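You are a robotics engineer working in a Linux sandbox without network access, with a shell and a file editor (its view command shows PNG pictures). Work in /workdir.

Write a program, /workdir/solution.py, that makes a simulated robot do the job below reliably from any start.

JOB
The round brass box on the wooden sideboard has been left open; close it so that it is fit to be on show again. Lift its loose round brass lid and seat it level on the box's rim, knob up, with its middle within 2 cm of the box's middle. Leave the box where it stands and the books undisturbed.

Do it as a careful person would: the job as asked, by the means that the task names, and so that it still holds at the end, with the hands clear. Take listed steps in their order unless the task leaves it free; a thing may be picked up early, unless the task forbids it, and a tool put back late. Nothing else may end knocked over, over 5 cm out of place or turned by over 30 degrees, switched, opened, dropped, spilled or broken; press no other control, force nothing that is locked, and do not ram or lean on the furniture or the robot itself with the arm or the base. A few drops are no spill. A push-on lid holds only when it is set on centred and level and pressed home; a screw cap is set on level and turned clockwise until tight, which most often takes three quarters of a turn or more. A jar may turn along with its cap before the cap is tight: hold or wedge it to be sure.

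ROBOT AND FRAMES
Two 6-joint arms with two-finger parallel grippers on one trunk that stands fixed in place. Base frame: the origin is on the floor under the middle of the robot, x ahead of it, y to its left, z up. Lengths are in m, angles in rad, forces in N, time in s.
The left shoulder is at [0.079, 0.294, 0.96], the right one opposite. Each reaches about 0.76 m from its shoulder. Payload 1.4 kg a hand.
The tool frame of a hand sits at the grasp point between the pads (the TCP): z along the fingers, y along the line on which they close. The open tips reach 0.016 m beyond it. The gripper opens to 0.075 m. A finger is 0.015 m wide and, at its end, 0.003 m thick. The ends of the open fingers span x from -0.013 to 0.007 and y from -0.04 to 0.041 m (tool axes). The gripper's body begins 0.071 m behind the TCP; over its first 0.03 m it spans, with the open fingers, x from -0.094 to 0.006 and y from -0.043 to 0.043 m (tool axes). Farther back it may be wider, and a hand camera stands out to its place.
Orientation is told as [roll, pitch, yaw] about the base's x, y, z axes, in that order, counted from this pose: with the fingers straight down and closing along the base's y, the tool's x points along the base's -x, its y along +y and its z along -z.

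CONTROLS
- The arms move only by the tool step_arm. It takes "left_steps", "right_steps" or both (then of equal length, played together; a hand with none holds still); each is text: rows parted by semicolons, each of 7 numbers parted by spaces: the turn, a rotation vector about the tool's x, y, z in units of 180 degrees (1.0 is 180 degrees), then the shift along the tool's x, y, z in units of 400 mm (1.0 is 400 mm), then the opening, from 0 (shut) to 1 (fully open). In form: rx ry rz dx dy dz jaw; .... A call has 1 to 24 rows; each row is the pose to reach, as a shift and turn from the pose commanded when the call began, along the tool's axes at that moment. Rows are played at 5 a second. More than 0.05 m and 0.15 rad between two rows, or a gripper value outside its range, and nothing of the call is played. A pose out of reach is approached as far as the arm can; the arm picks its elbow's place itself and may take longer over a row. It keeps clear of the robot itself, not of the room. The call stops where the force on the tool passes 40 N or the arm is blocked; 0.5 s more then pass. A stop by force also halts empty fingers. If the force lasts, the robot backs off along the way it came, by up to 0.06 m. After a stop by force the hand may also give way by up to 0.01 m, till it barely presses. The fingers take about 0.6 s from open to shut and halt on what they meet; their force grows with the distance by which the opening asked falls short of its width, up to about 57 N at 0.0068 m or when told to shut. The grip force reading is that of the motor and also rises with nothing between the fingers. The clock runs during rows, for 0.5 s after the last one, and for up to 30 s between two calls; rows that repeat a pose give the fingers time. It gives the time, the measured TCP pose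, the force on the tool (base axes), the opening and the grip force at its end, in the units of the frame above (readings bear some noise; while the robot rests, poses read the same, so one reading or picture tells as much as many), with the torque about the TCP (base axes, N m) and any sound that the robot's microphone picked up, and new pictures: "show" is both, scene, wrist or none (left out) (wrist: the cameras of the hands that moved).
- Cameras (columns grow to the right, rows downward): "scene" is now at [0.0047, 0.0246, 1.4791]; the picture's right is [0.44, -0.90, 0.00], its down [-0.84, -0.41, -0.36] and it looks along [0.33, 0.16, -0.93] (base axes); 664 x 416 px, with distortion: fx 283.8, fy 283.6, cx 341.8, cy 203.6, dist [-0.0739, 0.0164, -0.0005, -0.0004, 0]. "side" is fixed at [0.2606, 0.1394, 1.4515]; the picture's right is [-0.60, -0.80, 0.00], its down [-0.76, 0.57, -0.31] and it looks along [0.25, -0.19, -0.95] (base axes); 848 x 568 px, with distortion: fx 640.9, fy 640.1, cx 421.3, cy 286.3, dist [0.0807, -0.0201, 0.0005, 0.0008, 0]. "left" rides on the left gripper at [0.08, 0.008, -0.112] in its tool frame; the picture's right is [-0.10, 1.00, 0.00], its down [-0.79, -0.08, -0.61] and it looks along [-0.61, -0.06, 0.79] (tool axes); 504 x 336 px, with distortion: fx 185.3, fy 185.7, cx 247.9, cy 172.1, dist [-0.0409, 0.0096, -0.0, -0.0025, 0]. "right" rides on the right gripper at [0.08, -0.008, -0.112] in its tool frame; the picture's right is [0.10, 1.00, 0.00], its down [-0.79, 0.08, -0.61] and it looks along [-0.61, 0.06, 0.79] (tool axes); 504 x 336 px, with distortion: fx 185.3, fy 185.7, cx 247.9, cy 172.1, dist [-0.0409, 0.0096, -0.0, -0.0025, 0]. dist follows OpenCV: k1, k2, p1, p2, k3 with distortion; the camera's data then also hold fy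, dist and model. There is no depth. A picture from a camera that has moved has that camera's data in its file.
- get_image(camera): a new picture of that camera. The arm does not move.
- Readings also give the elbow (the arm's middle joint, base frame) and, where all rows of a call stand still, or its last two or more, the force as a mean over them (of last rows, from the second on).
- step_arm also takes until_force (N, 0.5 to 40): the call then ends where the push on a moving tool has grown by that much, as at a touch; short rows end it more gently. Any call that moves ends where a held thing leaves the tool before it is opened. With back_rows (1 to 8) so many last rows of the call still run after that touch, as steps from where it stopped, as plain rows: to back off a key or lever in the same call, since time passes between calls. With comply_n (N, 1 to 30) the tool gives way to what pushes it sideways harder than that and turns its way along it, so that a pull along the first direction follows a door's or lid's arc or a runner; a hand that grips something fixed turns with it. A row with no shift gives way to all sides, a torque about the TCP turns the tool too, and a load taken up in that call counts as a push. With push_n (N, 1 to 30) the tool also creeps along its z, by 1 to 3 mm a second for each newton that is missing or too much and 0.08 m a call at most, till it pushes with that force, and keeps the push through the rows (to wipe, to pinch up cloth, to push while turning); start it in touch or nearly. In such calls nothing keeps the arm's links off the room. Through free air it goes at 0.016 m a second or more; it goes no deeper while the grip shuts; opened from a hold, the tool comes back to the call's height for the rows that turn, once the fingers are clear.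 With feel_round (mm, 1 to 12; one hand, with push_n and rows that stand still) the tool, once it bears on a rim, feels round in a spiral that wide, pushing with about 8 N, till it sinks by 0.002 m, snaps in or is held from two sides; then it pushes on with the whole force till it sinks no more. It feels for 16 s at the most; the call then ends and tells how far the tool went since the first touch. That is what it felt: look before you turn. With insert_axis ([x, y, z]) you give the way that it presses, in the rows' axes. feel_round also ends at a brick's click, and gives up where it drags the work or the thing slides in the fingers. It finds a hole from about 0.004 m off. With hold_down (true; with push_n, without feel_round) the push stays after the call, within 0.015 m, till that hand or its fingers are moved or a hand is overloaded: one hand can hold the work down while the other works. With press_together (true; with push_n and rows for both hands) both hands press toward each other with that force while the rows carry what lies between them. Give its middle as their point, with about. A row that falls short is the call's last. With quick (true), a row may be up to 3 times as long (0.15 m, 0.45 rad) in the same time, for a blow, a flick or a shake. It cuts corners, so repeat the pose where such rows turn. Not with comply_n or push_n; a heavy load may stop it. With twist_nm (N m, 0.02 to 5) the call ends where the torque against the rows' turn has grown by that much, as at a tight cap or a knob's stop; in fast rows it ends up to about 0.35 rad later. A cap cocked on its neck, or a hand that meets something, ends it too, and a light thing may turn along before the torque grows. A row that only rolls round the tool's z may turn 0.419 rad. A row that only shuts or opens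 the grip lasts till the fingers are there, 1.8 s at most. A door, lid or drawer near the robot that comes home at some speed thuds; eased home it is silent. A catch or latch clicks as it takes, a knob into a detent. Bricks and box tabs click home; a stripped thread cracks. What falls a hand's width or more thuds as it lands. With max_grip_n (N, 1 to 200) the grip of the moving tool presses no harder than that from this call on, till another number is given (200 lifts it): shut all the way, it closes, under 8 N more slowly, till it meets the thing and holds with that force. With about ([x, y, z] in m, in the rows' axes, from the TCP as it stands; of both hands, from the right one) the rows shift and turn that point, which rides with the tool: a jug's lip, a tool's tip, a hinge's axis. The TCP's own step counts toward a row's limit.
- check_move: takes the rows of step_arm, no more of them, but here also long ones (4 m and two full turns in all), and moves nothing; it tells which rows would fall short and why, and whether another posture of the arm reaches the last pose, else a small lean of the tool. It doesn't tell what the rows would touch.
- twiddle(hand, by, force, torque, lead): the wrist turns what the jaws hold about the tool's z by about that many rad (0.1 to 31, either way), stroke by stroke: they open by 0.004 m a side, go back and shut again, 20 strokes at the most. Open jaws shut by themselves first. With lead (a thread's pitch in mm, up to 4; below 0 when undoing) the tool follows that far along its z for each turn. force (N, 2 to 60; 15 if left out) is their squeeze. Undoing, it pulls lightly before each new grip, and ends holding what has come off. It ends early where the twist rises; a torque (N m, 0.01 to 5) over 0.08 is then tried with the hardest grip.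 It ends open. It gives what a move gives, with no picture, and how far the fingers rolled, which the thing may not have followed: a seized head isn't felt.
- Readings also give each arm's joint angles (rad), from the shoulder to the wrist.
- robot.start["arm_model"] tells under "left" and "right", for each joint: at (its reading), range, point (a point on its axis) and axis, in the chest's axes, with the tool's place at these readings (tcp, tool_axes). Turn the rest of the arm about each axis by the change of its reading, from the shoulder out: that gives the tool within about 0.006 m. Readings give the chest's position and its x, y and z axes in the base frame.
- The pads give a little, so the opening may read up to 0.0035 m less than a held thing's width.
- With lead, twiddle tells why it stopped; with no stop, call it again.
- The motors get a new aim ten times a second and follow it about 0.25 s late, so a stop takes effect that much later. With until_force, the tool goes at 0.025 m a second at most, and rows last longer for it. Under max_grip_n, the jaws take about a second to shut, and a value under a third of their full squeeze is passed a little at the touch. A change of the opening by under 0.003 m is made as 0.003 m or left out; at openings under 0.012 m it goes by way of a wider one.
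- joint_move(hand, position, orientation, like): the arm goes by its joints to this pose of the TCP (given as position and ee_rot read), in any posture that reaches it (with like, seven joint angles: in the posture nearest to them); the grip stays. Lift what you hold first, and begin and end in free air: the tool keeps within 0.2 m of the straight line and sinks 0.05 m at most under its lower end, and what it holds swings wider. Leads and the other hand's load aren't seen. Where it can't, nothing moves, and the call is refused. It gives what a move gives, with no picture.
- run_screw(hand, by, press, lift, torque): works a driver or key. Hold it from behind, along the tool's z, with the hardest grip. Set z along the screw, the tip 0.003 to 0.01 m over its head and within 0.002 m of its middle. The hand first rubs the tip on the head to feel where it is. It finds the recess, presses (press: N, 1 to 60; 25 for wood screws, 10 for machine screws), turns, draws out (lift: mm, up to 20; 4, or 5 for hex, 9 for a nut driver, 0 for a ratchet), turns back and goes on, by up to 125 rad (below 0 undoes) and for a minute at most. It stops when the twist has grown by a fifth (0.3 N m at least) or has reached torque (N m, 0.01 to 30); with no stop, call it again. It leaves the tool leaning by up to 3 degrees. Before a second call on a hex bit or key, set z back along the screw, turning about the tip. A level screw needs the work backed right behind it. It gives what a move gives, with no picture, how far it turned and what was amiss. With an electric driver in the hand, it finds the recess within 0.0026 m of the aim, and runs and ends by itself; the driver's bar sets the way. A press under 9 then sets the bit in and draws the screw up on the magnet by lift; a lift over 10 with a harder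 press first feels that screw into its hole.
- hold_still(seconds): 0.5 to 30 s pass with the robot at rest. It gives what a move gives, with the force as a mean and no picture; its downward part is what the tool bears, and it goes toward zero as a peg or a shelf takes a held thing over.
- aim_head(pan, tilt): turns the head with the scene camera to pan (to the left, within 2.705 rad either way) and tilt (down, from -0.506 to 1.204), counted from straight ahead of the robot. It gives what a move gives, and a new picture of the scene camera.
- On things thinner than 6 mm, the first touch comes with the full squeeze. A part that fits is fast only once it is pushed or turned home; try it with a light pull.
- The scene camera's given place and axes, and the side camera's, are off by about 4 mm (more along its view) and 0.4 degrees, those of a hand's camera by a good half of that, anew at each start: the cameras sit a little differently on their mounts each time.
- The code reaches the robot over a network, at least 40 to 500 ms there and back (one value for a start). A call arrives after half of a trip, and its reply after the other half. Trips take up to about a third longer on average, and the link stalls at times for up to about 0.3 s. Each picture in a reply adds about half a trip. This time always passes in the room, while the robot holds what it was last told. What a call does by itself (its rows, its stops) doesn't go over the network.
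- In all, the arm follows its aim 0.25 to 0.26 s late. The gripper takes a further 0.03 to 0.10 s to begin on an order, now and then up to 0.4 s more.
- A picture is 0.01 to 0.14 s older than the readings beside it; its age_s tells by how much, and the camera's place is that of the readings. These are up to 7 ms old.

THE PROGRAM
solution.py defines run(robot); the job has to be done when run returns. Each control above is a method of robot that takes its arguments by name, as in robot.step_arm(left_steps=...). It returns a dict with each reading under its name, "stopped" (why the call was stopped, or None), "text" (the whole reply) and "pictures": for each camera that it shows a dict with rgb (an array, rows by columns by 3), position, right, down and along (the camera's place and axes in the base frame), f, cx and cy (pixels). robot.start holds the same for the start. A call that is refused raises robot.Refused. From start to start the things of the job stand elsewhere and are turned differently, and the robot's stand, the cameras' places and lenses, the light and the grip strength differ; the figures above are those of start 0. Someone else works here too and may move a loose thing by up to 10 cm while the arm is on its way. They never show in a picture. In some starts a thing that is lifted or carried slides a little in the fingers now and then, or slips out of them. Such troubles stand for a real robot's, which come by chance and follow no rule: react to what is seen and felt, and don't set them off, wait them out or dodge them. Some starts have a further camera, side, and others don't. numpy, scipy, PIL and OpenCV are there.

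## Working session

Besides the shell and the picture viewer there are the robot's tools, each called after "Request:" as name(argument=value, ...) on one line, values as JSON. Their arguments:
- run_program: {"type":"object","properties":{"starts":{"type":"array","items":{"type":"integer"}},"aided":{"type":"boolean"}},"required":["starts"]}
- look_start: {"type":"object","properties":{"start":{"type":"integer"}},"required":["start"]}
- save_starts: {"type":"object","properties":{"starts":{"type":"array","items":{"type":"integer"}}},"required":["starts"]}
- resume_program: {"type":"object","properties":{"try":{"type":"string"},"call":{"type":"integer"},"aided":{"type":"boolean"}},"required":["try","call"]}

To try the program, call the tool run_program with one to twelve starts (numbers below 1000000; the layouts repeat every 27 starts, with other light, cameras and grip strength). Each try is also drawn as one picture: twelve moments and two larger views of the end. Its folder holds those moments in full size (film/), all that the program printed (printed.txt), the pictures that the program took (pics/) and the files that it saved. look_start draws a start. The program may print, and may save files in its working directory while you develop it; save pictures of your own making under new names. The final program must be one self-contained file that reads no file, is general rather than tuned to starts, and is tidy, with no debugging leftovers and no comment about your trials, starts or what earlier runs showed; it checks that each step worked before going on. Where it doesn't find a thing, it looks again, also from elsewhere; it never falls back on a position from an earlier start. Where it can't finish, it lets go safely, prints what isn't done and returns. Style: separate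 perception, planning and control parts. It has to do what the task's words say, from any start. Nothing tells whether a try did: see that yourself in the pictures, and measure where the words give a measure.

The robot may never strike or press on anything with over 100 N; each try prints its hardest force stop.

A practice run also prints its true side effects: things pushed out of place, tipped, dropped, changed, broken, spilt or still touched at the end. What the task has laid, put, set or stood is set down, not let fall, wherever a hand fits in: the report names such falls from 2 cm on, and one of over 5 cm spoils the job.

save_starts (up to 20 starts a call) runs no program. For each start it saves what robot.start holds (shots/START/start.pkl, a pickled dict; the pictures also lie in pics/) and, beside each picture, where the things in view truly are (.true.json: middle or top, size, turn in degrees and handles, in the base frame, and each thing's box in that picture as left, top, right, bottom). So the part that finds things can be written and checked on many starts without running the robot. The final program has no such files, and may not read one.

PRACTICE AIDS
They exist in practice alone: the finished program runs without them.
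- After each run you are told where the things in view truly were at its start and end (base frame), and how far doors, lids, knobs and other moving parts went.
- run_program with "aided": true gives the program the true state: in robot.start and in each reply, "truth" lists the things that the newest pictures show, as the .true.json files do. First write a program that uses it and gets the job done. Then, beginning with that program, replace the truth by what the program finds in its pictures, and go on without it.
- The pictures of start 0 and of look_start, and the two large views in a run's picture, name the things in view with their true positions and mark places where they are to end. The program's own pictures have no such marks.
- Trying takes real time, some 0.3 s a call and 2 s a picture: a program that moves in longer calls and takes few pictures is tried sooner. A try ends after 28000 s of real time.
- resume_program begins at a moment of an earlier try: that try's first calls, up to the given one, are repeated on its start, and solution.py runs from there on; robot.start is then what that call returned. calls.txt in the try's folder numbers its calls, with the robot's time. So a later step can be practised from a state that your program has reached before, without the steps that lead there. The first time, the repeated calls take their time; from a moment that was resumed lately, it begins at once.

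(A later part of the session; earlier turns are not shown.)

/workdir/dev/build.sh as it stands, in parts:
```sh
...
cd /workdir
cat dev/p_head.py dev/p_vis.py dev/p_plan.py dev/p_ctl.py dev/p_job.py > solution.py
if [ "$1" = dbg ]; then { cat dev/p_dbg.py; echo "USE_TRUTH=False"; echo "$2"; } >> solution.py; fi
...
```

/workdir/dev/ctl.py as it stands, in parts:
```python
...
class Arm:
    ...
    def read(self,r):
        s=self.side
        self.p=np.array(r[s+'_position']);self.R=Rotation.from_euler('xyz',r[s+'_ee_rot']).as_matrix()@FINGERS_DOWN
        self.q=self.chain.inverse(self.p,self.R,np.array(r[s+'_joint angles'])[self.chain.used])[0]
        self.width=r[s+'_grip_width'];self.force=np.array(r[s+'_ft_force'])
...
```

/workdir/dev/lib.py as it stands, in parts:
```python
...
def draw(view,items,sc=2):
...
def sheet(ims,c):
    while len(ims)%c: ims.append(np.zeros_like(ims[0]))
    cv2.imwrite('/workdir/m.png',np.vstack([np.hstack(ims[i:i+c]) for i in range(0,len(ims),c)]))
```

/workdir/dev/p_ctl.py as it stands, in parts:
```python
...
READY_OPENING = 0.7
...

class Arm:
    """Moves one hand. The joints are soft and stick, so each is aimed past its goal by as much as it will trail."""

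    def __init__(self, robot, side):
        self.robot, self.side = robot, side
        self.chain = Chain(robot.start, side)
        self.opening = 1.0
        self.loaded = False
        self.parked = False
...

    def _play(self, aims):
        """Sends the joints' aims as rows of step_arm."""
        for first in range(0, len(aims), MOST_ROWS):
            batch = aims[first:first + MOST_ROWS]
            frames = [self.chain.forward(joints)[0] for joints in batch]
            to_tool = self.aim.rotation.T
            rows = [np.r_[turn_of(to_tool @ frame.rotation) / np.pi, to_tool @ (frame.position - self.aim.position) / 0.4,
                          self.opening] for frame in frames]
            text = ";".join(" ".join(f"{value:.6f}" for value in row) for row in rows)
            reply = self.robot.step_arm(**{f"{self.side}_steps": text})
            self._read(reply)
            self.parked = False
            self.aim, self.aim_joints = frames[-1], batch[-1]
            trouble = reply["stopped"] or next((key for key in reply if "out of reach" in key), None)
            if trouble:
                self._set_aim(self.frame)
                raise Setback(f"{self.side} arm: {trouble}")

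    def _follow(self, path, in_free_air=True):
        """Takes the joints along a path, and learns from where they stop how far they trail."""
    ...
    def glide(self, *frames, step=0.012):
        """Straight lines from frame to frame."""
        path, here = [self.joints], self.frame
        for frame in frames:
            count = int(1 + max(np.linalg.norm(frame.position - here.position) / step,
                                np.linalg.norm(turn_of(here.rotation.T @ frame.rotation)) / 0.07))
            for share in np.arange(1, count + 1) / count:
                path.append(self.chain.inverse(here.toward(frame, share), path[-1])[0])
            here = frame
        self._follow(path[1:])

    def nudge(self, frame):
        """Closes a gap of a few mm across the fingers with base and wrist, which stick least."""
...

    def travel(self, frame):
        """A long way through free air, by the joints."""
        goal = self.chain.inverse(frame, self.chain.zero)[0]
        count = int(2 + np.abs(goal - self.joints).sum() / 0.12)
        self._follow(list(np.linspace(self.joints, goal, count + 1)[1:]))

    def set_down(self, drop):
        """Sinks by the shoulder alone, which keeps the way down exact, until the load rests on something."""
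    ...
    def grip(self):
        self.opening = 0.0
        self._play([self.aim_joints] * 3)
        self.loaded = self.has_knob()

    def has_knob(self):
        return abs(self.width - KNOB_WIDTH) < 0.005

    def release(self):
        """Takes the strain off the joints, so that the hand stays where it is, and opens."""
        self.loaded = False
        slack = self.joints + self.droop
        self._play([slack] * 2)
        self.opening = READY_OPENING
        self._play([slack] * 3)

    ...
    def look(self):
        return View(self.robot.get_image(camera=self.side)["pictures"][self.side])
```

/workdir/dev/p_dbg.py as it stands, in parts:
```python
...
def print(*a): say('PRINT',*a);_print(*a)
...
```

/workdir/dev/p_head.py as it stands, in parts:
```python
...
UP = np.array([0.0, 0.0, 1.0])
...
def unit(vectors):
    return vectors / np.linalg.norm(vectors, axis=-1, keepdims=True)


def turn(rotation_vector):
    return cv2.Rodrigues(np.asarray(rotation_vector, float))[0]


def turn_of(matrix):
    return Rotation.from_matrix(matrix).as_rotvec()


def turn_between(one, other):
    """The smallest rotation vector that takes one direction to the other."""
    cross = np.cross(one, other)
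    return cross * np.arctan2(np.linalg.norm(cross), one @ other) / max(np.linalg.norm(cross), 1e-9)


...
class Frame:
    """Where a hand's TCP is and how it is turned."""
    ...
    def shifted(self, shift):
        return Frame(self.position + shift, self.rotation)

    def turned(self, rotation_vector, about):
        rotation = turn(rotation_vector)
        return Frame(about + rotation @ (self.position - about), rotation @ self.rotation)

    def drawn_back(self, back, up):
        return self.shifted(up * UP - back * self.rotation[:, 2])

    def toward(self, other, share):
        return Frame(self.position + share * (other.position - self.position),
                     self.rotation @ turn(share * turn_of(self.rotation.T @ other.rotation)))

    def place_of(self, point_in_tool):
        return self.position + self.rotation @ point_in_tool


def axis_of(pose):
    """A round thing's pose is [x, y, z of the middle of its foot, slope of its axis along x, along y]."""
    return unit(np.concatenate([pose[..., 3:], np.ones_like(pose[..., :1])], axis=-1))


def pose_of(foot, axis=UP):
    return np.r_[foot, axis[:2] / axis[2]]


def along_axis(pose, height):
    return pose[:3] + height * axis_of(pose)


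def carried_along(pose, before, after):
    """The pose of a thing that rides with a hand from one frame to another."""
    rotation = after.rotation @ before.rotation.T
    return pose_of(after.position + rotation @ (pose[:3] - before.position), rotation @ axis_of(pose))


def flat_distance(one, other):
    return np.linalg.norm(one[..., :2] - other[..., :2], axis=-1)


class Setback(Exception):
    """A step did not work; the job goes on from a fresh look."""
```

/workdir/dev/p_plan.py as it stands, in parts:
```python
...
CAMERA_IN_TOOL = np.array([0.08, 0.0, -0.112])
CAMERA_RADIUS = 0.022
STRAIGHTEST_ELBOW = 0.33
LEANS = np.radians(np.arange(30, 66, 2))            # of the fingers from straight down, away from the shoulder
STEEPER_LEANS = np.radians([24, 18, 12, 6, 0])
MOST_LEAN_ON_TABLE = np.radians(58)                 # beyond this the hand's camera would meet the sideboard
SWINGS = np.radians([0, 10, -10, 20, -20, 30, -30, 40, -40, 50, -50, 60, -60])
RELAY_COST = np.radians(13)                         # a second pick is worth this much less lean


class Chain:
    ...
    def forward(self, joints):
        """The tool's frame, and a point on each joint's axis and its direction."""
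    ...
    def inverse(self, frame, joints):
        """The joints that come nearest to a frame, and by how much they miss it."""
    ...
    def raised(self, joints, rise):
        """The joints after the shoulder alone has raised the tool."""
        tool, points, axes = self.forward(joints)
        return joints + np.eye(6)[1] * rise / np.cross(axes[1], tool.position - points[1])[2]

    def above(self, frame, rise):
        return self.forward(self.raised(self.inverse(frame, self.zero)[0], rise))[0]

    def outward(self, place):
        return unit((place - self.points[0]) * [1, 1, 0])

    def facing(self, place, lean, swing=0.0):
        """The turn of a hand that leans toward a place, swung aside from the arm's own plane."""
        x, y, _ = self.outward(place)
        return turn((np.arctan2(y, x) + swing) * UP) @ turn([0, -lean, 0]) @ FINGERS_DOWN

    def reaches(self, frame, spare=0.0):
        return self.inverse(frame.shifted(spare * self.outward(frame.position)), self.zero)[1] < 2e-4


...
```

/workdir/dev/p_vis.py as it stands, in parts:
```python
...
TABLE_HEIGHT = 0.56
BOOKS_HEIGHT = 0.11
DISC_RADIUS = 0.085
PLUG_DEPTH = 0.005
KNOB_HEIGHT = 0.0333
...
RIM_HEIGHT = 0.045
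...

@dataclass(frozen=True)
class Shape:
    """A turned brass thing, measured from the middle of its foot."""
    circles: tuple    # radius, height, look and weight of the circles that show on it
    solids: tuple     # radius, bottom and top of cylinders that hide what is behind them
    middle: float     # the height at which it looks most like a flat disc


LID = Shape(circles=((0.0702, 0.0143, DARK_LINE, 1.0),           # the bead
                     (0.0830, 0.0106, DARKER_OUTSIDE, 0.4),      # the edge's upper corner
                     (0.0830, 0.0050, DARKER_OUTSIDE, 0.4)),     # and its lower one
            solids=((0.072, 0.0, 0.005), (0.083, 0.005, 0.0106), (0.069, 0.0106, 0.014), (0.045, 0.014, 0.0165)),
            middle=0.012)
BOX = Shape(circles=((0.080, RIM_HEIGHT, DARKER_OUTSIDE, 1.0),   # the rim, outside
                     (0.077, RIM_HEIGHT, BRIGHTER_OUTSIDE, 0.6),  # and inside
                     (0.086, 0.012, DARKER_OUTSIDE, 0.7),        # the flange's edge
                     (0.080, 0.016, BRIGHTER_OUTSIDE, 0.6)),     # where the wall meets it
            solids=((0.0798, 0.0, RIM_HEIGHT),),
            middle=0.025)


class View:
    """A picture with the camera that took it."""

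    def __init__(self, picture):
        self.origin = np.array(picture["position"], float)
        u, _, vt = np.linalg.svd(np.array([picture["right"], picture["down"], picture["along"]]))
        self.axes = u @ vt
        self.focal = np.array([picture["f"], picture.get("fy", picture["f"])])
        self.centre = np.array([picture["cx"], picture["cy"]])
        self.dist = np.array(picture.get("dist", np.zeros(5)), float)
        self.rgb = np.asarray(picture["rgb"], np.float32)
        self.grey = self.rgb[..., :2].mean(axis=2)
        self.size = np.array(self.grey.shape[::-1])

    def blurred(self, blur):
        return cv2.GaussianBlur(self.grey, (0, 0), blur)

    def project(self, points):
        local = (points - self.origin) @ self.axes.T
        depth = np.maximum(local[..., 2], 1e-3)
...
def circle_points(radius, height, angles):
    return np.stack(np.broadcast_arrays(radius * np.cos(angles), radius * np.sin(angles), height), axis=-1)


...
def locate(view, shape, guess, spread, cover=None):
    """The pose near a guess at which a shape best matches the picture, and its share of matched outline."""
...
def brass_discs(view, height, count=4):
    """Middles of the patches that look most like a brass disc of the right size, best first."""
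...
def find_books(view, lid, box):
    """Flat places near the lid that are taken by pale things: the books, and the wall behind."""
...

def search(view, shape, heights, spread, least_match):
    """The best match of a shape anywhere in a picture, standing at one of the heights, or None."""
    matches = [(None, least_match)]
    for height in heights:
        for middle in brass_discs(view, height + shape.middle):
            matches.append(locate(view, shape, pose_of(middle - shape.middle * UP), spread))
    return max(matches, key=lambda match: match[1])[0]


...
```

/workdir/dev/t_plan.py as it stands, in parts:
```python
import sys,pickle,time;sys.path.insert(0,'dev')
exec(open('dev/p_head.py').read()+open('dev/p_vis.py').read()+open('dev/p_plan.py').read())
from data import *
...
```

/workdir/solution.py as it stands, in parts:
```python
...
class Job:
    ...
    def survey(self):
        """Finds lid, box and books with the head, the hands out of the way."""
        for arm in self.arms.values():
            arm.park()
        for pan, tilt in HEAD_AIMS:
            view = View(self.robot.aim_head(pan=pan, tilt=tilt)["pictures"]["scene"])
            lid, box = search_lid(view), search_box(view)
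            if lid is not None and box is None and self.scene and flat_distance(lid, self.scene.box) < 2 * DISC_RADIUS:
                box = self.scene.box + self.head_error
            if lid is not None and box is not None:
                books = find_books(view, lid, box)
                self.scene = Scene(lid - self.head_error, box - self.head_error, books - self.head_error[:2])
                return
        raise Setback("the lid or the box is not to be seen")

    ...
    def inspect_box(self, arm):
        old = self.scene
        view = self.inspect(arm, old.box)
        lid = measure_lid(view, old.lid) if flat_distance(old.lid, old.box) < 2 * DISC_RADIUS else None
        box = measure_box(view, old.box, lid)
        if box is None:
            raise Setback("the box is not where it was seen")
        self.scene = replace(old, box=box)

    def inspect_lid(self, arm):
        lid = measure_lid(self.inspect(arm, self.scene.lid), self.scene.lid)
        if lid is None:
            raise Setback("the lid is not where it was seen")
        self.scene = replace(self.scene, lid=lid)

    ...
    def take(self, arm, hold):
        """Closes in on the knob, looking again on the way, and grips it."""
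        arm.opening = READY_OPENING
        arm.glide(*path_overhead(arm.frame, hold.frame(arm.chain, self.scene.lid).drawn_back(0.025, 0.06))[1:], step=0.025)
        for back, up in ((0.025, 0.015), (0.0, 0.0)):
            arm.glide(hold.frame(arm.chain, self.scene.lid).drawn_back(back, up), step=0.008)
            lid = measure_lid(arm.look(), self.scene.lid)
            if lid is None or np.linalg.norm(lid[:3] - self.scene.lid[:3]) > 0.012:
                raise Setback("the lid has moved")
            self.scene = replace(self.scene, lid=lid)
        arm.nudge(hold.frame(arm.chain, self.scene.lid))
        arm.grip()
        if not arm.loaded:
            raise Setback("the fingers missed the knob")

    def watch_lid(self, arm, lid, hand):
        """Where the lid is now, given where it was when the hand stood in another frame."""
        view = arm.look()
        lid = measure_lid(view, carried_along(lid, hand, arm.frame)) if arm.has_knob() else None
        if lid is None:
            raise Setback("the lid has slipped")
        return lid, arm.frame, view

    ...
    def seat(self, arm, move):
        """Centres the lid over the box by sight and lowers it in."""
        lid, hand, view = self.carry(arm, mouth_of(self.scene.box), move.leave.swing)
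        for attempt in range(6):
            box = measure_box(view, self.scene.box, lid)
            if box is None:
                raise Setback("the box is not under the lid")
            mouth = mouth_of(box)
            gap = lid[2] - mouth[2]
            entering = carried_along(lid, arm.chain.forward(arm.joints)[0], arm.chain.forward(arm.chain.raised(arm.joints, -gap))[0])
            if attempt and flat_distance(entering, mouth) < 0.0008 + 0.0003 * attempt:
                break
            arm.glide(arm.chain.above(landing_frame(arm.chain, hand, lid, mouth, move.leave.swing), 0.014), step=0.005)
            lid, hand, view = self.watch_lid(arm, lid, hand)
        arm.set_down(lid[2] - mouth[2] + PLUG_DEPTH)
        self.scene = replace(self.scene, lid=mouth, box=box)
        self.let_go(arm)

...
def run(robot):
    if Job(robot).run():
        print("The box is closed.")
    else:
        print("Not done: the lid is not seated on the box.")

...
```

```bash
cd /workdir; cat dev/show.py dev/lib.py dev/t_wrist.py; ls runs/013_start25; tail -5 runs/013_start25/calls.txt | cut -c1-600
```

```text
import sys,pickle,cv2,numpy as np
ims=[]
for a in sys.argv[3:]:
    run,idx=a.split(':');S=pickle.load(open(f'runs/{run}/shots.pkl','rb'))
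    for i in (range(len(S)) if idx=='' else map(int,idx.split(','))):
        im=cv2.rotate(np.ascontiguousarray(S[i]['pic']['rgb'][:,:,::-1]),cv2.ROTATE_180)
        im=cv2.resize(im[100:],None,fx=float(sys.argv[2]),fy=float(sys.argv[2]),interpolation=cv2.INTER_CUBIC)
        cv2.putText(im,f"{run} {i} {S[i]['tag']}",(5,20),0,0.6,(0,255,0),2);ims.append(im)
c=int(sys.argv[1])
while len(ims)%c: ims.append(np.zeros_like(ims[0]))
cv2.imwrite('m.png',np.vstack([np.hstack(ims[i:i+c]) for i in range(0,len(ims),c)]))
import sys,pickle,time,glob
exec(''.join(open(f'/workdir/dev/p_{n}.py').read() for n in('head','vis','plan')))
np.set_printoptions(linewidth=200,suppress=True,precision=1)
def tf(t,h): return np.r_[t['centre'][:2],t['centre'][2]-h,0,0]
def draw(view,items,sc=2):
    im=cv2.resize(view.rgb.astype(np.uint8)[:,:,::-1],None,fx=sc,fy=sc,interpolation=cv2.INTER_CUBIC)
    for shape,pose,cover in items:
        o=Outline(view,shape,pose,cover,96)
        if len(o.points)==0: continue
        e,n,w=o.edges(pose,2);p=o.pixels(pose);m=np.sum((p-e)*n,1)
        for pp,mm,ww in zip(p,m,w):
            col=(255,0,0) if ww==0 else (0,255,0) if abs(mm)<0.9 else (0,0,255)
            cv2.circle(im,tuple(((pp+.5)*sc-.5).round().astype(int)),1,col,-1)
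    return im
def sheet(ims,c):
    while len(ims)%c: ims.append(np.zeros_like(ims[0]))
    cv2.imwrite('/workdir/m.png',np.vstack([np.hstack(ims[i:i+c]) for i in range(0,len(ims),c)]))
from lib import *
ims=[]
for run in sys.argv[1:]:
  S=pickle.load(open(f'runs/{run}/shots.pkl','rb'))
  for i,s in enumerate(S):
    v=View(s['pic']);L=tf(s['lid'],.0205);B=tf(s['box'],.0225);items=[];t=time.time();out='';l=None
    near=flat_distance(L,B)<0.05
    if 'inspect_box' not in s['tag'] or near:
        l,m=locate(v,LID,L,(0.01,0.01,0.008,0.06,0.06));items.append((LID,l,None));out+=f" lid {m:.2f} {(l-L)[:3]*1e3} {np.degrees(l[3:])} true {s['lid']['tilt']}"
    if 'inspect_box' in s['tag'] or near:
        b,m=locate(v,BOX,B,(0.01,0.01,0.008,0.04,0.04),l);items.append((BOX,b,l));out+=f" box {m:.2f} {(b-B)[:3]*1e3} {np.degrees(b[3:])}"
        if near: out+=f" REL {(l[:3]-along_axis(b,.04)-(L-B)[:3]+[0,0,.04])*1e3}"
    print(i,s['tag'][:12],out,'%.2fs'%(time.time()-t))
    ims.append(cv2.rotate(draw(v,items),cv2.ROTATE_180)[300:,170:850])
sheet(ims[:15],3)
calls.txt
film
film.png
log.txt
pics
printed.txt
shots.pkl
solution.py
62 124.1 s get_image
63 125.9 s step_arm
64 126.0 s get_image
65 127.2 s step_arm
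66 128.6 s step_arm
```

```bash
cd /workdir
cat > dev/t_fit.py <<'E'
from lib import *
ims=[]
for a in sys.argv[2:]:
    run,idx=a.split(':');S=pickle.load(open(f'runs/{run}/shots.pkl','rb'))
    for i in map(int,idx.split(',')):
        s=S[i];v=View(s['pic'])
        items=[(LID if 'lid' in n else BOX,p if p is not None else g,e) for n,g,p,e in s['fits']]
        im=np.ascontiguousarray(cv2.rotate(draw(v,items),cv2.ROTATE_180)[220:,150:860])
        cv2.putText(im,f"{run} {i} {s['tag'][:24]}",(5,20),0,0.6,(0,255,0),2);ims.append(im)
sheet(ims,int(sys.argv[1]))
E
python dev/t_fit.py 2 013_start25:14,15,16 013_start21:14
```

```text
(no output)
```

View /workdir/m.png

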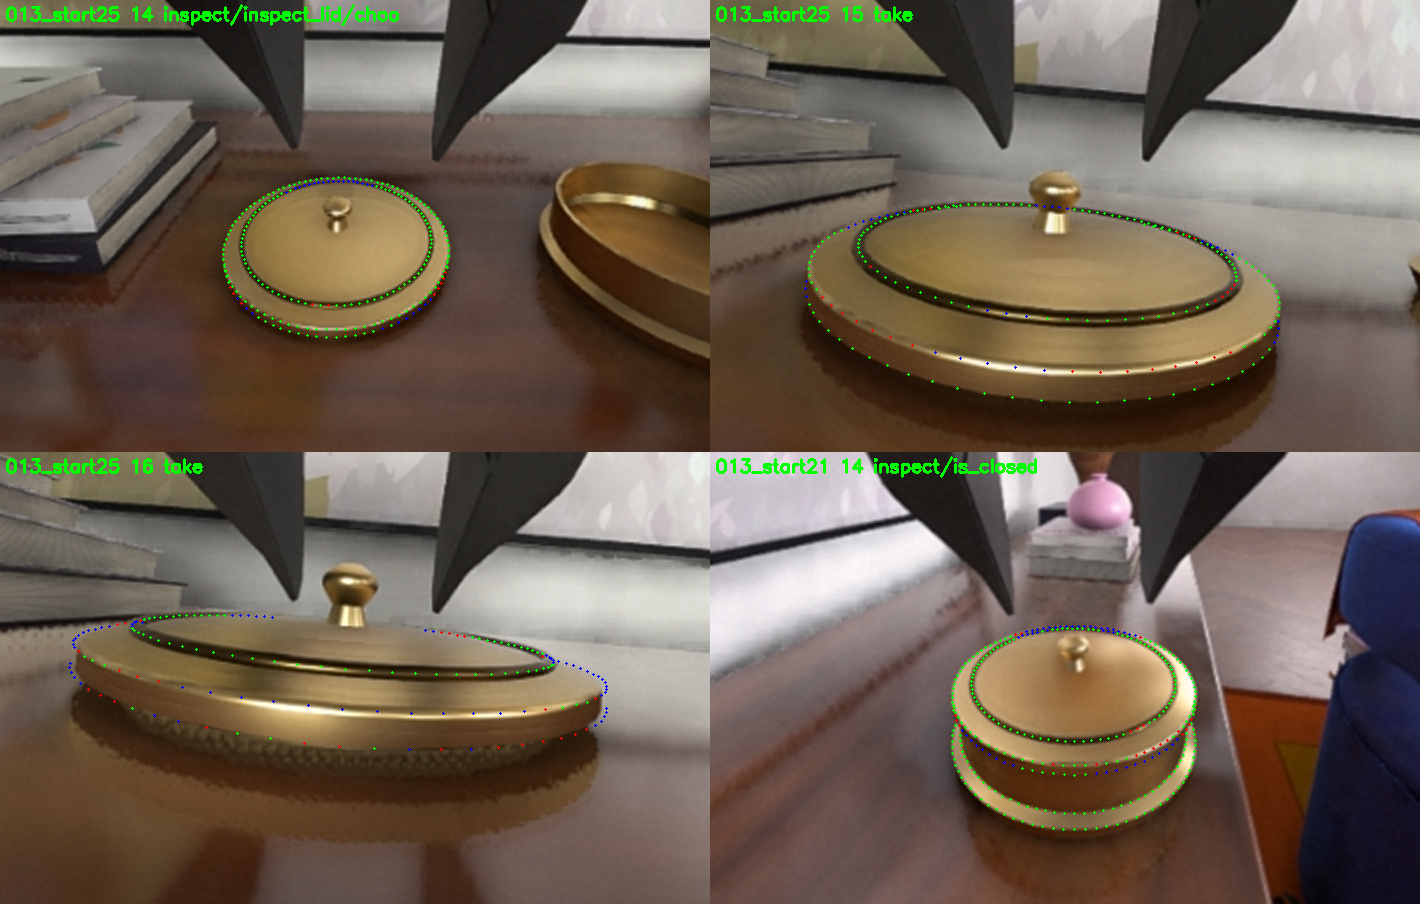

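```bash
cd /workdir; cp -r dev dev_ctx2_backup; python - <<'E'
import re
p=open('dev/p_plan.py').read()
head=p[:p.index('@dataclass(frozen=True)\nclass Scene')]
head=head.replace('''LEANS = np.radians(np.arange(30, 66, 2))            # of the fingers from straight down, away from the shoulder
STEEPER_LEANS = np.radians([24, 18, 12, 6, 0])
MOST_LEAN_ON_TABLE = np.radians(58)                 # beyond this the hand's camera would meet the sideboard
SWINGS = np.radians([0, 10, -10, 20, -20, 30, -30, 40, -40, 50, -50, 60, -60])
RELAY_COST = np.radians(13)                         # a second pick is worth this much less lean
''','''LEANS = np.radians(np.arange(30, 68, 2))      # of the fingers from straight down, away from the shoulder
STEEPER_LEANS = np.radians([24, 18, 12, 6, 0])
MOST_LEAN_ON_TABLE = np.radians(58)           # beyond this the hand's camera would meet the sideboard
SHORTFALLS = np.radians([0, 2, 4, 6, 8])      # lean that may be lacking at the pick, to be made up by slanting the lid
SWINGS = np.radians([0, 10, -10, 20, -20, 30, -30, 40, -40, 50, -50, 60, -60])
RELAY_COST = np.radians(13)                   # a second pick is worth this much less lean
CLEARANCE = 0.022                             # under the carried lid
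OVERHEAD = BOOKS_HEIGHT + 0.05                # above the sideboard, for an empty hand on its way
''')
body='''@dataclass(frozen=True)
class Scene:
    """Where the things are. Each arm has its own, since each arm's readings are off in their own way."""
    lid: np.ndarray
    box: np.ndarray
    books: np.ndarray

    def with_box(self, box):
        shift = box[:3] - self.box[:3]
        return Scene(self.lid + np.r_[shift, box[3:] - self.box[3:]], box, self.books + shift[:2])

    def with_lid(self, lid):
        return replace(self, lid=lid)

    def from_books(self, place):
        return flat_distance(self.books, place).min(initial=1.0)

    def ground_under(self, lid):
        """The pose of a thing that stands flat on the sideboard there."""
        return self.box if overlaps(lid, self.box) else lid


@dataclass(frozen=True)
class Hold:
    """How a hand stands to the lid while it has the knob."""
    lean: float
    swing: float = 0.0

    @property
    def knob_in_tool(self):
        """Midway across the pads; the farther the hand has to lean, the nearer to their tips."""
        return np.array([-0.003, 0.0, np.interp(np.degrees(self.lean), [44, 54], [0.004, 0.009])])

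    def frame(self, chain, lid):
        knob = along_axis(lid, KNOB_HEIGHT)
        rotation = turn(turn_between(UP, axis_of(lid))) @ chain.facing(knob, self.lean, self.swing)
        return Frame(knob - rotation @ self.knob_in_tool, rotation)


@dataclass(frozen=True)
class Move:
    """One carry of the lid by one hand: onto the box, or to a spot on the sideboard."""
    side: str
    take: Hold
    leave: Hold
    spot: np.ndarray = None

    @property
    def cost(self):
        return 2 * self.leave.lean - self.take.lean + abs(self.take.swing) / 5


def mouth_of(box):
    """The lid's pose as its plug dips into the box."""
    return pose_of(along_axis(box, RIM_HEIGHT - 0.0015), axis_of(box))


def spare_reach(lean):
    """Reach to keep in hand for errors; at the arm's limit a great deal of lean buys little of it."""
    return np.interp(np.degrees(lean), [40, 56, 64], [0.012, 0.004, 0.0])


def camera_height(hand, ground):
    """How far the hand's camera is from touching the sideboard."""
    return hand.position[2] - ground[2] + (hand.rotation @ CAMERA_IN_TOOL) @ axis_of(ground) - CAMERA_RADIUS


def camera_is_clear(frame, scene, ground):
    for hand in (frame, frame.drawn_back(0.03, 0.02)):
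        camera, height = hand.place_of(CAMERA_IN_TOOL), camera_height(hand, ground)
        if height < 0.003 or height < BOOKS_HEIGHT and scene.from_books(camera) < CAMERA_RADIUS + 0.02:
            return False
        if height < RIM_HEIGHT + 0.005 and flat_distance(camera, scene.box) < DISC_RADIUS + CAMERA_RADIUS + 0.01:
            return False
    return True


def find_hold(chain, scene, lid, lean, spare=None):
    """A hold at this lean that the arm reaches with its camera clear, swung aside no more than needed."""
    spare = spare_reach(lean) if spare is None else spare
    for swing in SWINGS:
        frame = Hold(lean, swing).frame(chain, lid)
        if camera_is_clear(frame, scene, scene.ground_under(lid)) and chain.reaches(frame, spare):
            return Hold(lean, swing)
        if swing == 0 and not chain.reaches(frame, spare):
            break
    return None


def seating_holds(chain, scene):
    """The holds with which an arm can seat the lid, from the least lean on."""
    return list(filter(None, (find_hold(chain, scene, mouth_of(scene.box), lean) for lean in LEANS)))


def direct_move(side, chain, scene, holds):
    for shortfall in SHORTFALLS:
        for leave in holds:
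            take = find_hold(chain, scene, scene.lid, leave.lean - shortfall)
            if take:
                return Move(side, take, leave)
    return None


def free_spots(scene):
    """Places for the lid, the roomiest first. Whatever lies between things that stand on the sideboard is sideboard."""
    angles = np.linspace(0, 2 * np.pi, 24)
    feet = [pose[:2] + circle_points(radius, 0.0, angles)[:, :2]
            for pose, radius in ((scene.box, DISC_RADIUS), (scene.lid, 0.04))]
    top = cv2.convexHull(np.vstack(feet + [scene.books]).astype(np.float32))
    steps = np.arange(-0.3, 0.3, 0.01)
    spots = []
    for place in scene.lid[:2] + np.stack(np.meshgrid(steps, steps), -1).reshape(-1, 2):
        room = min(cv2.pointPolygonTest(top, tuple(place), True),
                   flat_distance(place, scene.box) - 2 * DISC_RADIUS, scene.from_books(place) - DISC_RADIUS - 0.01)
        if room > 0.012:
            spots.append((room, np.r_[place, scene.ground_under(scene.lid)[2:]]))
    return [spot for _, spot in sorted(spots, key=lambda item: -item[0])]


def relay_move(side, chains, scenes, seater, lean):
    """A carry to a spot from which the seating arm can take the lid at the lean it needs."""
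    chain, scene = chains[side], scenes[side]
    holds = (find_hold(chain, scene, scene.lid, first) for first in np.r_[LEANS[0], STEEPER_LEANS, LEANS[1:]])
    take = next(filter(None, holds), None)
    for spot in free_spots(scene) if take else ():
        for_seater = spot + scenes[seater].box - scene.box
        if find_hold(chains[seater], scenes[seater], for_seater, min(lean, MOST_LEAN_ON_TABLE), 0.02):
            leave = find_hold(chain, scene, spot, take.lean, 0.01)
            if leave:
                return Move(side, take, leave, spot)
    return None


def cheapest(moves):
    return min(filter(None, moves), key=lambda move: move.cost, default=None)


def plan_move(chains, scenes):
    """The next carry: straight onto the box if one hand can do that well, else first to where the other can."""
    holds = {side: seating_holds(chain, scenes[side]) for side, chain in chains.items()}
    able = sorted((side for side in chains if holds[side]), key=lambda side: holds[side][0].lean)
    if not able:
        return None
    direct = cheapest(direct_move(side, chains[side], scenes[side], holds[side]) for side in able)
    least_lean = holds[able[0]][0].lean
    if direct and direct.leave.lean < max(least_lean + RELAY_COST, np.radians(49)):
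        return direct
    return cheapest(relay_move(side, chains, scenes, able[0], least_lean) for side in chains) or direct


def landing_frame(chain, hand, lid, target, ground, swing):
    """The frame in which a hand brings the lid, as it now holds it, to a target: as level as the arm can."""
    axis = axis_of(target)
    level = hand.turned(turn_between(axis_of(lid), axis), lid[:3]).shifted(target[:3] - lid[:3])
    sideways = turn(swing * UP) @ np.cross(UP, chain.outward(target[:3]))
    level = level.turned(axis * (turn_between(level.rotation[:, 1], sideways) @ axis), target[:3])
    for slant in sorted(np.radians(np.arange(-12, 12.5, 0.5)), key=abs):
        frame = level.turned(slant * sideways, target[:3])
        if camera_height(frame, ground) > 0 and chain.reaches(frame):
            return frame
    raise Setback("the lid cannot be brought there as it is held")


def overhang(lid, ground):
    """How far a slanting lid's edge hangs below its middle."""
    return DISC_RADIUS * np.linalg.norm(np.cross(axis_of(lid), axis_of(ground)))


def carry_path(hand, lid, hover, box):
    """Low across the sideboard, but above the rim wherever the lid or the hand's camera is near the box."""
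    path = []
    for share in np.linspace(0, 1, 12):
        frame = hand.toward(hover, share)
        pose = carried_along(lid, hand, frame)
        gap = min(flat_distance(pose, box) - DISC_RADIUS,
                  flat_distance(frame.place_of(CAMERA_IN_TOOL), box) - CAMERA_RADIUS) - DISC_RADIUS
        lowest = box[2] + overhang(pose, box) + np.interp(gap, [0.03, 0.08], [RIM_HEIGHT + CLEARANCE, 0.0])
        path.append(frame.shifted(max(lowest - pose[2], 0) * UP))
    return *path, hover


def lookout(chain, pose):
    """A frame from which a hand's camera has all of a thing in view, below the fingertips."""
    place = pose[:3] + 0.02 * UP
    lean = np.radians(np.interp(flat_distance(place, chain.points[0]), [0.35, 0.6], [10, 38]))
    return Frame(place, chain.facing(place, lean)).drawn_back(0.18, 0.0)


def overhead(frame, scene):
    """The same frame, raised if need be to pass above the books."""
    return frame.shifted(max(scene.box[2] + OVERHEAD - frame.position[2], 0) * UP)


'''
open('dev/p_plan.py','w').write(head+body)

v=open('dev/p_vis.py').read()
v=v[:v.index('def search(view')]+'''def best_match(matches, least):
    pose, match = max(matches, key=lambda match: match[1], default=(None, 0.0))
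    return pose if match > least else None


def search_box(view):
    guesses = [pose_of(middle - BOX.middle * UP) for middle in brass_discs(view, TABLE_HEIGHT + BOX.middle)]
    return best_match((locate(view, BOX, guess, (0.008, 0.008, 0.002, 0.01, 0.01)) for guess in guesses), 0.53)


def search_lid(view, box):
    """The lid anywhere in the head's picture: on the sideboard, on the box, or leaning on it."""
    guesses = [pose_of(middle - LID.middle * UP) for height in (TABLE_HEIGHT, TABLE_HEIGHT + RIM_HEIGHT)
               for middle in brass_discs(view, height + LID.middle)]
    if box is not None:
        guesses += [leaning_on(box, middle) for middle in brass_discs(view, TABLE_HEIGHT + RIM_HEIGHT)
                    if overlaps(middle, box) and flat_distance(middle, box) > 0.06]
    return best_match((locate(view, LID, guess, (0.008, 0.008, 0.005, 0.05, 0.05)) for guess in guesses), 0.6)


def overlaps(lid, box):
    return flat_distance(lid, box) < 2 * DISC_RADIUS - 0.005


def leaning_on(box, place):
    """The pose of a lid that rests on the box's rim and on the sideboard, its middle above a place."""
    slope = RIM_HEIGHT / max(flat_distance(place, box), DISC_RADIUS)
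    return np.r_[place[:2], box[2] + 0.8 * DISC_RADIUS * slope, slope * unit(place[:2] - box[:2])]


CLOSE = (0.008, 0.008, 0.006, 0.05, 0.05)    # how far off a guess may be: in place, and in slope
ROUGH = (0.018, 0.018, 0.018, 0.09, 0.09)


def measure_lid(view, guess):
    return best_match((locate(view, LID, guess, spread) for spread in (CLOSE, ROUGH)), 0.42)


def measure_box(view, guess, lid=None):
    spreads = (CLOSE, ROUGH) if lid is None else ((0.008, 0.008, 0.006, 0.02, 0.02), (0.016, 0.016, 0.006, 0.02, 0.02))
    return best_match((locate(view, BOX, guess, spread, lid) for spread in spreads), 0.4)


def sits_home(lid, box):
    offset = lid[:3] - along_axis(box, RIM_HEIGHT - PLUG_DEPTH)
    rise = offset @ axis_of(box)
    slant = np.linalg.norm(turn_between(axis_of(lid), axis_of(box)))
    return np.linalg.norm(offset) < 0.006 and rise < 0.0025 and slant < np.radians(2.2)


'''
open('dev/p_vis.py','w').write(v)

c=open('dev/p_ctl.py').read()
c=c.replace('''    def _play(self, aims):
        """Sends the joints' aims as rows of step_arm."""
        for first''','''    def _in_short_steps(self, aims):
        steps = [self.aim_joints]
        for aim in aims:
            count = steps_between(self.chain.forward(steps[-1])[0], self.chain.forward(aim)[0], 0.035, 0.11)
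            steps += list(np.linspace(steps[-1], aim, count + 1)[1:])
        return steps[1:]

    def _play(self, aims):
        """Sends the joints' aims as rows of step_arm."""
        aims = self._in_short_steps(aims)
        for first''')
c=c.replace('''            count = int(1 + max(np.linalg.norm(frame.position - here.position) / step,
                                np.linalg.norm(turn_of(here.rotation.T @ frame.rotation)) / 0.07))
''','''            count = steps_between(here, frame, step, 0.07)
''')
c=c.replace('''class Arm:''','''def steps_between(one, other, shift, angle):
    return int(1 + max(np.linalg.norm(other.position - one.position) / shift,
                       np.linalg.norm(turn_of(one.rotation.T @ other.rotation)) / angle))


class Arm:''')
c=c.replace('''    def travel(self, frame):
        """A long way through free air, by the joints."""
        goal = self.chain.inverse(frame, self.chain.zero)[0]
        count = int(2 + np.abs(goal - self.joints).sum() / 0.12)
        self._follow(list(np.linspace(self.joints, goal, count + 1)[1:]))
''','''    def travel(self, frame, scene):
        """Takes the empty hand to a frame, above everything on the sideboard."""
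        if self.parked:
            goal = self.chain.inverse(overhead(frame, scene), self.chain.zero)[0]
            count = int(2 + np.abs(goal - self.joints).sum() / 0.12)
            self._follow(list(np.linspace(self.joints, goal, count + 1)[1:]))
        if np.linalg.norm(frame.position - self.frame.position) > 0.015:
            self.glide(overhead(self.frame, scene), overhead(frame, scene), frame, step=0.025)
''')
open('dev/p_ctl.py','w').write(c)
E
cat > dev/p_job.py <<'E'
# ----------------------------------------------------------------------------- the job

HEAD_AIMS = ((0.15, 1.05), (0.45, 1.2), (-0.2, 1.1), (0.15, 0.8))
APPROACH = ((0.025, 0.06), (0.025, 0.015), (0.0, 0.0))    # how far back from the knob and above it the hand looks again
MOST_ROUNDS = 12


class Carrier:
    """What one hand does with the lid, guided by its own camera."""

    def __init__(self, arm):
        self.arm, self.chain = arm, arm.chain
        self.scene = None
        self.taken_at = None
        self.seen_from = None

    def inspect(self):
        """Looks at box and lid from above. Tells whether the box is closed."""
        self.arm.travel(lookout(self.chain, self.scene.box), self.scene)
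        view = self.arm.look()
        lid = self.find_lid(view) if overlaps(self.scene.lid, self.scene.box) else None
        box = measure_box(view, self.scene.box if lid is None else self.scene.box + lid - self.scene.lid, lid)
        if box is None:
            raise Setback("the box is not where it was seen")
        self.scene = self.scene.with_box(box)
        if lid is None:
            self.arm.travel(lookout(self.chain, self.scene.lid), self.scene)
            lid = self.find_lid(self.arm.look())
        self.scene = self.scene.with_lid(lid)
        return sits_home(lid, box)

    def find_lid(self, view):
        lid = measure_lid(view, self.scene.lid)
        if lid is None:
            raise Setback("the lid is not where it was seen")
        return lid

    def take(self, hold):
        """Closes in on the knob, looking again on the way, and grips it."""
        self.arm.opening = READY_OPENING
        self.arm.travel(hold.frame(self.chain, self.scene.lid).drawn_back(*APPROACH[0]), self.scene)
        for next_stage in (*APPROACH[1:], None):
            lid = self.find_lid(self.arm.look())
            if flat_distance(lid, self.scene.lid) > 0.025:
                raise Setback("the lid has moved")
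            self.scene = self.scene.with_lid(lid)
            if next_stage:
                self.arm.glide(hold.frame(self.chain, lid).drawn_back(*next_stage), step=0.008)
        self.arm.nudge(hold.frame(self.chain, self.scene.lid))
        self.arm.grip()
        if not self.arm.loaded:
            raise Setback("the fingers missed the knob")
        self.taken_at = self.seen_from = self.arm.frame

    def watch_lid(self):
        """Sees how the lid hangs in the fingers now."""
        view = self.arm.look()
        expected = carried_along(self.scene.lid, self.seen_from, self.arm.frame)
        lid = measure_lid(view, expected) if self.arm.has_knob() else None
        if lid is None:
            raise Setback("the lid has slipped")
        self.scene, self.seen_from = self.scene.with_lid(lid), self.arm.frame
        return view

    def hover_frame(self, target, hold, height):
        """The frame from which sinking by the shoulder brings the lid to a target."""
        ground = self.scene.ground_under(target)
        landing = landing_frame(self.chain, self.seen_from, self.scene.lid, target, ground, hold.swing)
        return self.chain.above(landing, height + overhang(carried_along(self.scene.lid, self.seen_from, landing), ground))

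    def carry(self, target, hold):
        self.arm.glide(self.arm.frame.shifted(CLEARANCE * UP))
        self.watch_lid()
        self.arm.glide(*carry_path(self.arm.frame, self.scene.lid, self.hover_frame(target, hold, CLEARANCE), self.scene.box))
        return self.watch_lid()

    def put_aside(self, spot, hold):
        self.carry(spot, hold)
        self.arm.set_down(self.scene.lid[2] - spot[2])
        self.let_go()

    def seat(self, hold):
        """Centres the lid over the box by sight and lowers it in."""
        view = self.carry(mouth_of(self.scene.box), hold)
        for attempt in range(10):
            box = measure_box(view, self.scene.box, self.scene.lid)
            if box is None:
                raise Setback("the box is not under the lid")
            mouth = mouth_of(box)
            gap = self.scene.lid[2] - mouth[2]
            entering = carried_along(self.scene.lid, *self.chain.sinking(self.arm.joints, gap))
            if attempt and flat_distance(entering, mouth) < 0.001 + 0.00025 * attempt:
                self.arm.set_down(gap + PLUG_DEPTH)
                self.scene = self.scene.with_lid(mouth_of(self.scene.box))
                return self.let_go()
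            self.arm.glide(self.hover_frame(mouth, hold, 0.012), step=0.005)
            view = self.watch_lid()
        raise Setback("the lid does not come over the box's middle")

    def let_go(self):
        self.arm.release()
        self.arm.glide(self.arm.frame.drawn_back(0.012, 0.012), self.arm.frame.drawn_back(0.025, 0.08))

    def back_off(self):
        """Puts a lid that is still held back where it was taken, and clears the hand away."""
        if self.arm.loaded and self.arm.has_knob():
            rise = max(self.arm.frame.position[2] - self.taken_at.position[2], 0.015)
            self.arm.glide(self.taken_at.shifted(rise * UP), self.chain.above(self.taken_at, 0.015))
            self.arm.set_down(0.015)
        if not self.arm.parked:
            self.let_go()

    def park(self):
        if not self.arm.parked:
            if self.scene:
                self.arm.glide(overhead(self.arm.frame, self.scene), step=0.025)
            self.arm.park()


class Job:
    def __init__(self, robot):
        self.robot = robot
        self.hands = {side: Carrier(Arm(robot, side)) for side in ("left", "right")}
        self.box = None

    def park(self, but=None):
        for side, hand in self.hands.items():
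            if side != but:
                hand.park()

    def survey(self):
        """Finds lid, box and books with the head, the hands out of the way."""
        self.park()
        for pan, tilt in HEAD_AIMS:
            view = View(self.robot.aim_head(pan=pan, tilt=tilt)["pictures"]["scene"])
            box = search_box(view)
            lid = search_lid(view, box if self.box is None else self.box)
            if lid is not None and self.box is not None and overlaps(lid, self.box):
                box = self.box
            if lid is not None and box is not None:
                self.box = box
                return Scene(lid, box, find_books(view, lid, box))
        raise Setback("the lid or the box is not to be seen")

    def plan(self):
        return plan_move({side: hand.chain for side, hand in self.hands.items()},
                         {side: hand.scene for side, hand in self.hands.items()})

    def work_a_round(self):
        """Looks, plans and carries the lid once. Tells whether the box is closed then."""
        scene = self.survey()
        for hand in self.hands.values():
            hand.scene = scene
        unseen = list(self.hands)
        move = self.plan()
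        while unseen and (move is None or move.side in unseen):
            side = unseen.pop(unseen.index(move.side) if move else 0)
            self.park(but=side)
            if self.hands[side].inspect():
                return True
            move = self.plan()
        if move is None:
            raise Setback("no hand can both take the lid and bring it to the box")
        self.park(but=move.side)
        hand = self.hands[move.side]
        hand.take(move.take)
        if move.spot is not None:
            hand.put_aside(move.spot, move.leave)
            return False
        hand.seat(move.leave)
        return hand.inspect()

    def attempt(self, step):
        try:
            return step()
        except (Setback, self.robot.Refused) as trouble:
            print(f"Setback: {trouble}.")
            return None

    def run(self):
        for _ in range(MOST_ROUNDS):
            closed = self.attempt(self.work_a_round)
            if closed:
                break
            if closed is None:
                for hand in self.hands.values():
                    self.attempt(hand.back_off)
        self.attempt(self.park)
        return closed


def run(robot):
    if Job(robot).run():
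        print("The box is closed.")
    else:
        print("Not done: the lid is not seated on the box.")
E
python - <<'E'
p=open('/workdir/dev/p_plan.py').read()
p=p.replace('''    def outward(self, place):''','''    def sinking(self, joints, drop):
        """The tool's frames before and after the shoulder alone has lowered it."""
        return self.forward(joints)[0], self.forward(self.raised(joints, -drop))[0]

    def outward(self, place):''')
open('/workdir/dev/p_plan.py','w').write(p)
E
cat dev/t_plan.py; cat dev/t_books.py | head -30; ls runs/010_start*/survey.pkl | wc -l
```

```text
import sys,pickle,time;sys.path.insert(0,'dev')
exec(open('dev/p_head.py').read()+open('dev/p_vis.py').read()+open('dev/p_plan.py').read())
from data import *
np.set_printoptions(linewidth=200,suppress=True,precision=3)
def true_books(T):
    t=T['Quiet Rooms book'];q=cv2.boxPoints((t['centre'][:2],t['size'][:2],t['yaw']))
    g=np.stack(np.meshgrid(np.arange(0.23,1,0.008),np.arange(-.2,.8,0.008)),-1).reshape(-1,2)
    return g[[cv2.pointPolygonTest(q,tuple(p),False)>=0 or 0.79<(p[0]+p[1])/2**.5<0.85 for p in g]]
def show(m): return '%-5s take %2.0f/%3.0f leave %2.0f/%3.0f %s'%(m.side,*np.degrees([m.take.lean,m.take.swing,m.leave.lean,m.leave.swing]),'' if m.spot is None else m.spot[:2])
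if __name__=='__main__':
  for i in range(27):
    s,T=start(i);chains={h:Chain(s,h) for h in('left','right')}
    sc=Scene(foot(T['brass lid']),foot(T['round brass box']),true_books(T));t=time.time();out=[]
    try:
        for k in range(3):
            m=plan_move(chains,sc);out.append(show(m))
            if m.spot is None: break
            out.append('v=%.2f'%(m.spot[:2].sum()/2**.5));sc=replace(sc,lid=m.spot)
    except Setback as e: out.append(str(e))
    print(i,' | '.join(out),'%.1fs'%(time.time()-t))
import sys,pickle;sys.path.insert(0,'dev')
exec(open('dev/p_head.py').read()+open('dev/p_vis.py').read())
from data import *
ims=[]
items=[]
for s in (3,5,6,8,13,14,17,18,19,23,24,25):
    r=pickle.load(open(f'runs/010_start{s}/survey.pkl','rb'));items.append((r,{t['name']:t for t in r['truth']}))
items+=[start(i) for i in range(4,40)]
for r,T in items:
    v=View(r['pictures']['scene'])
    pts=find_books(v,foot(T['brass lid']),foot(T['round brass box']))
    places,col=from_above(v,0.615)
    im=col.astype(np.uint8)[:,:,::-1].copy()
    ij=((pts-[0.12,-0.6])/CELL).round().astype(int);im[ij[:,0],ij[:,1]]=(0,0,255)
    t=T['Stone book'];q=cv2.boxPoints((t['centre'][:2],t['size'][:2],t['yaw']))
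    cv2.polylines(im,[(((q-[0.12,-0.6])/CELL)[:,::-1]).round().astype(np.int32)],True,(0,255,0))
    ims.append(im[::-1,::-1][:,:260])
cv2.imwrite('m.png',np.vstack([np.hstack(ims[i:i+8]) for i in range(0,48,8)]))
12
```

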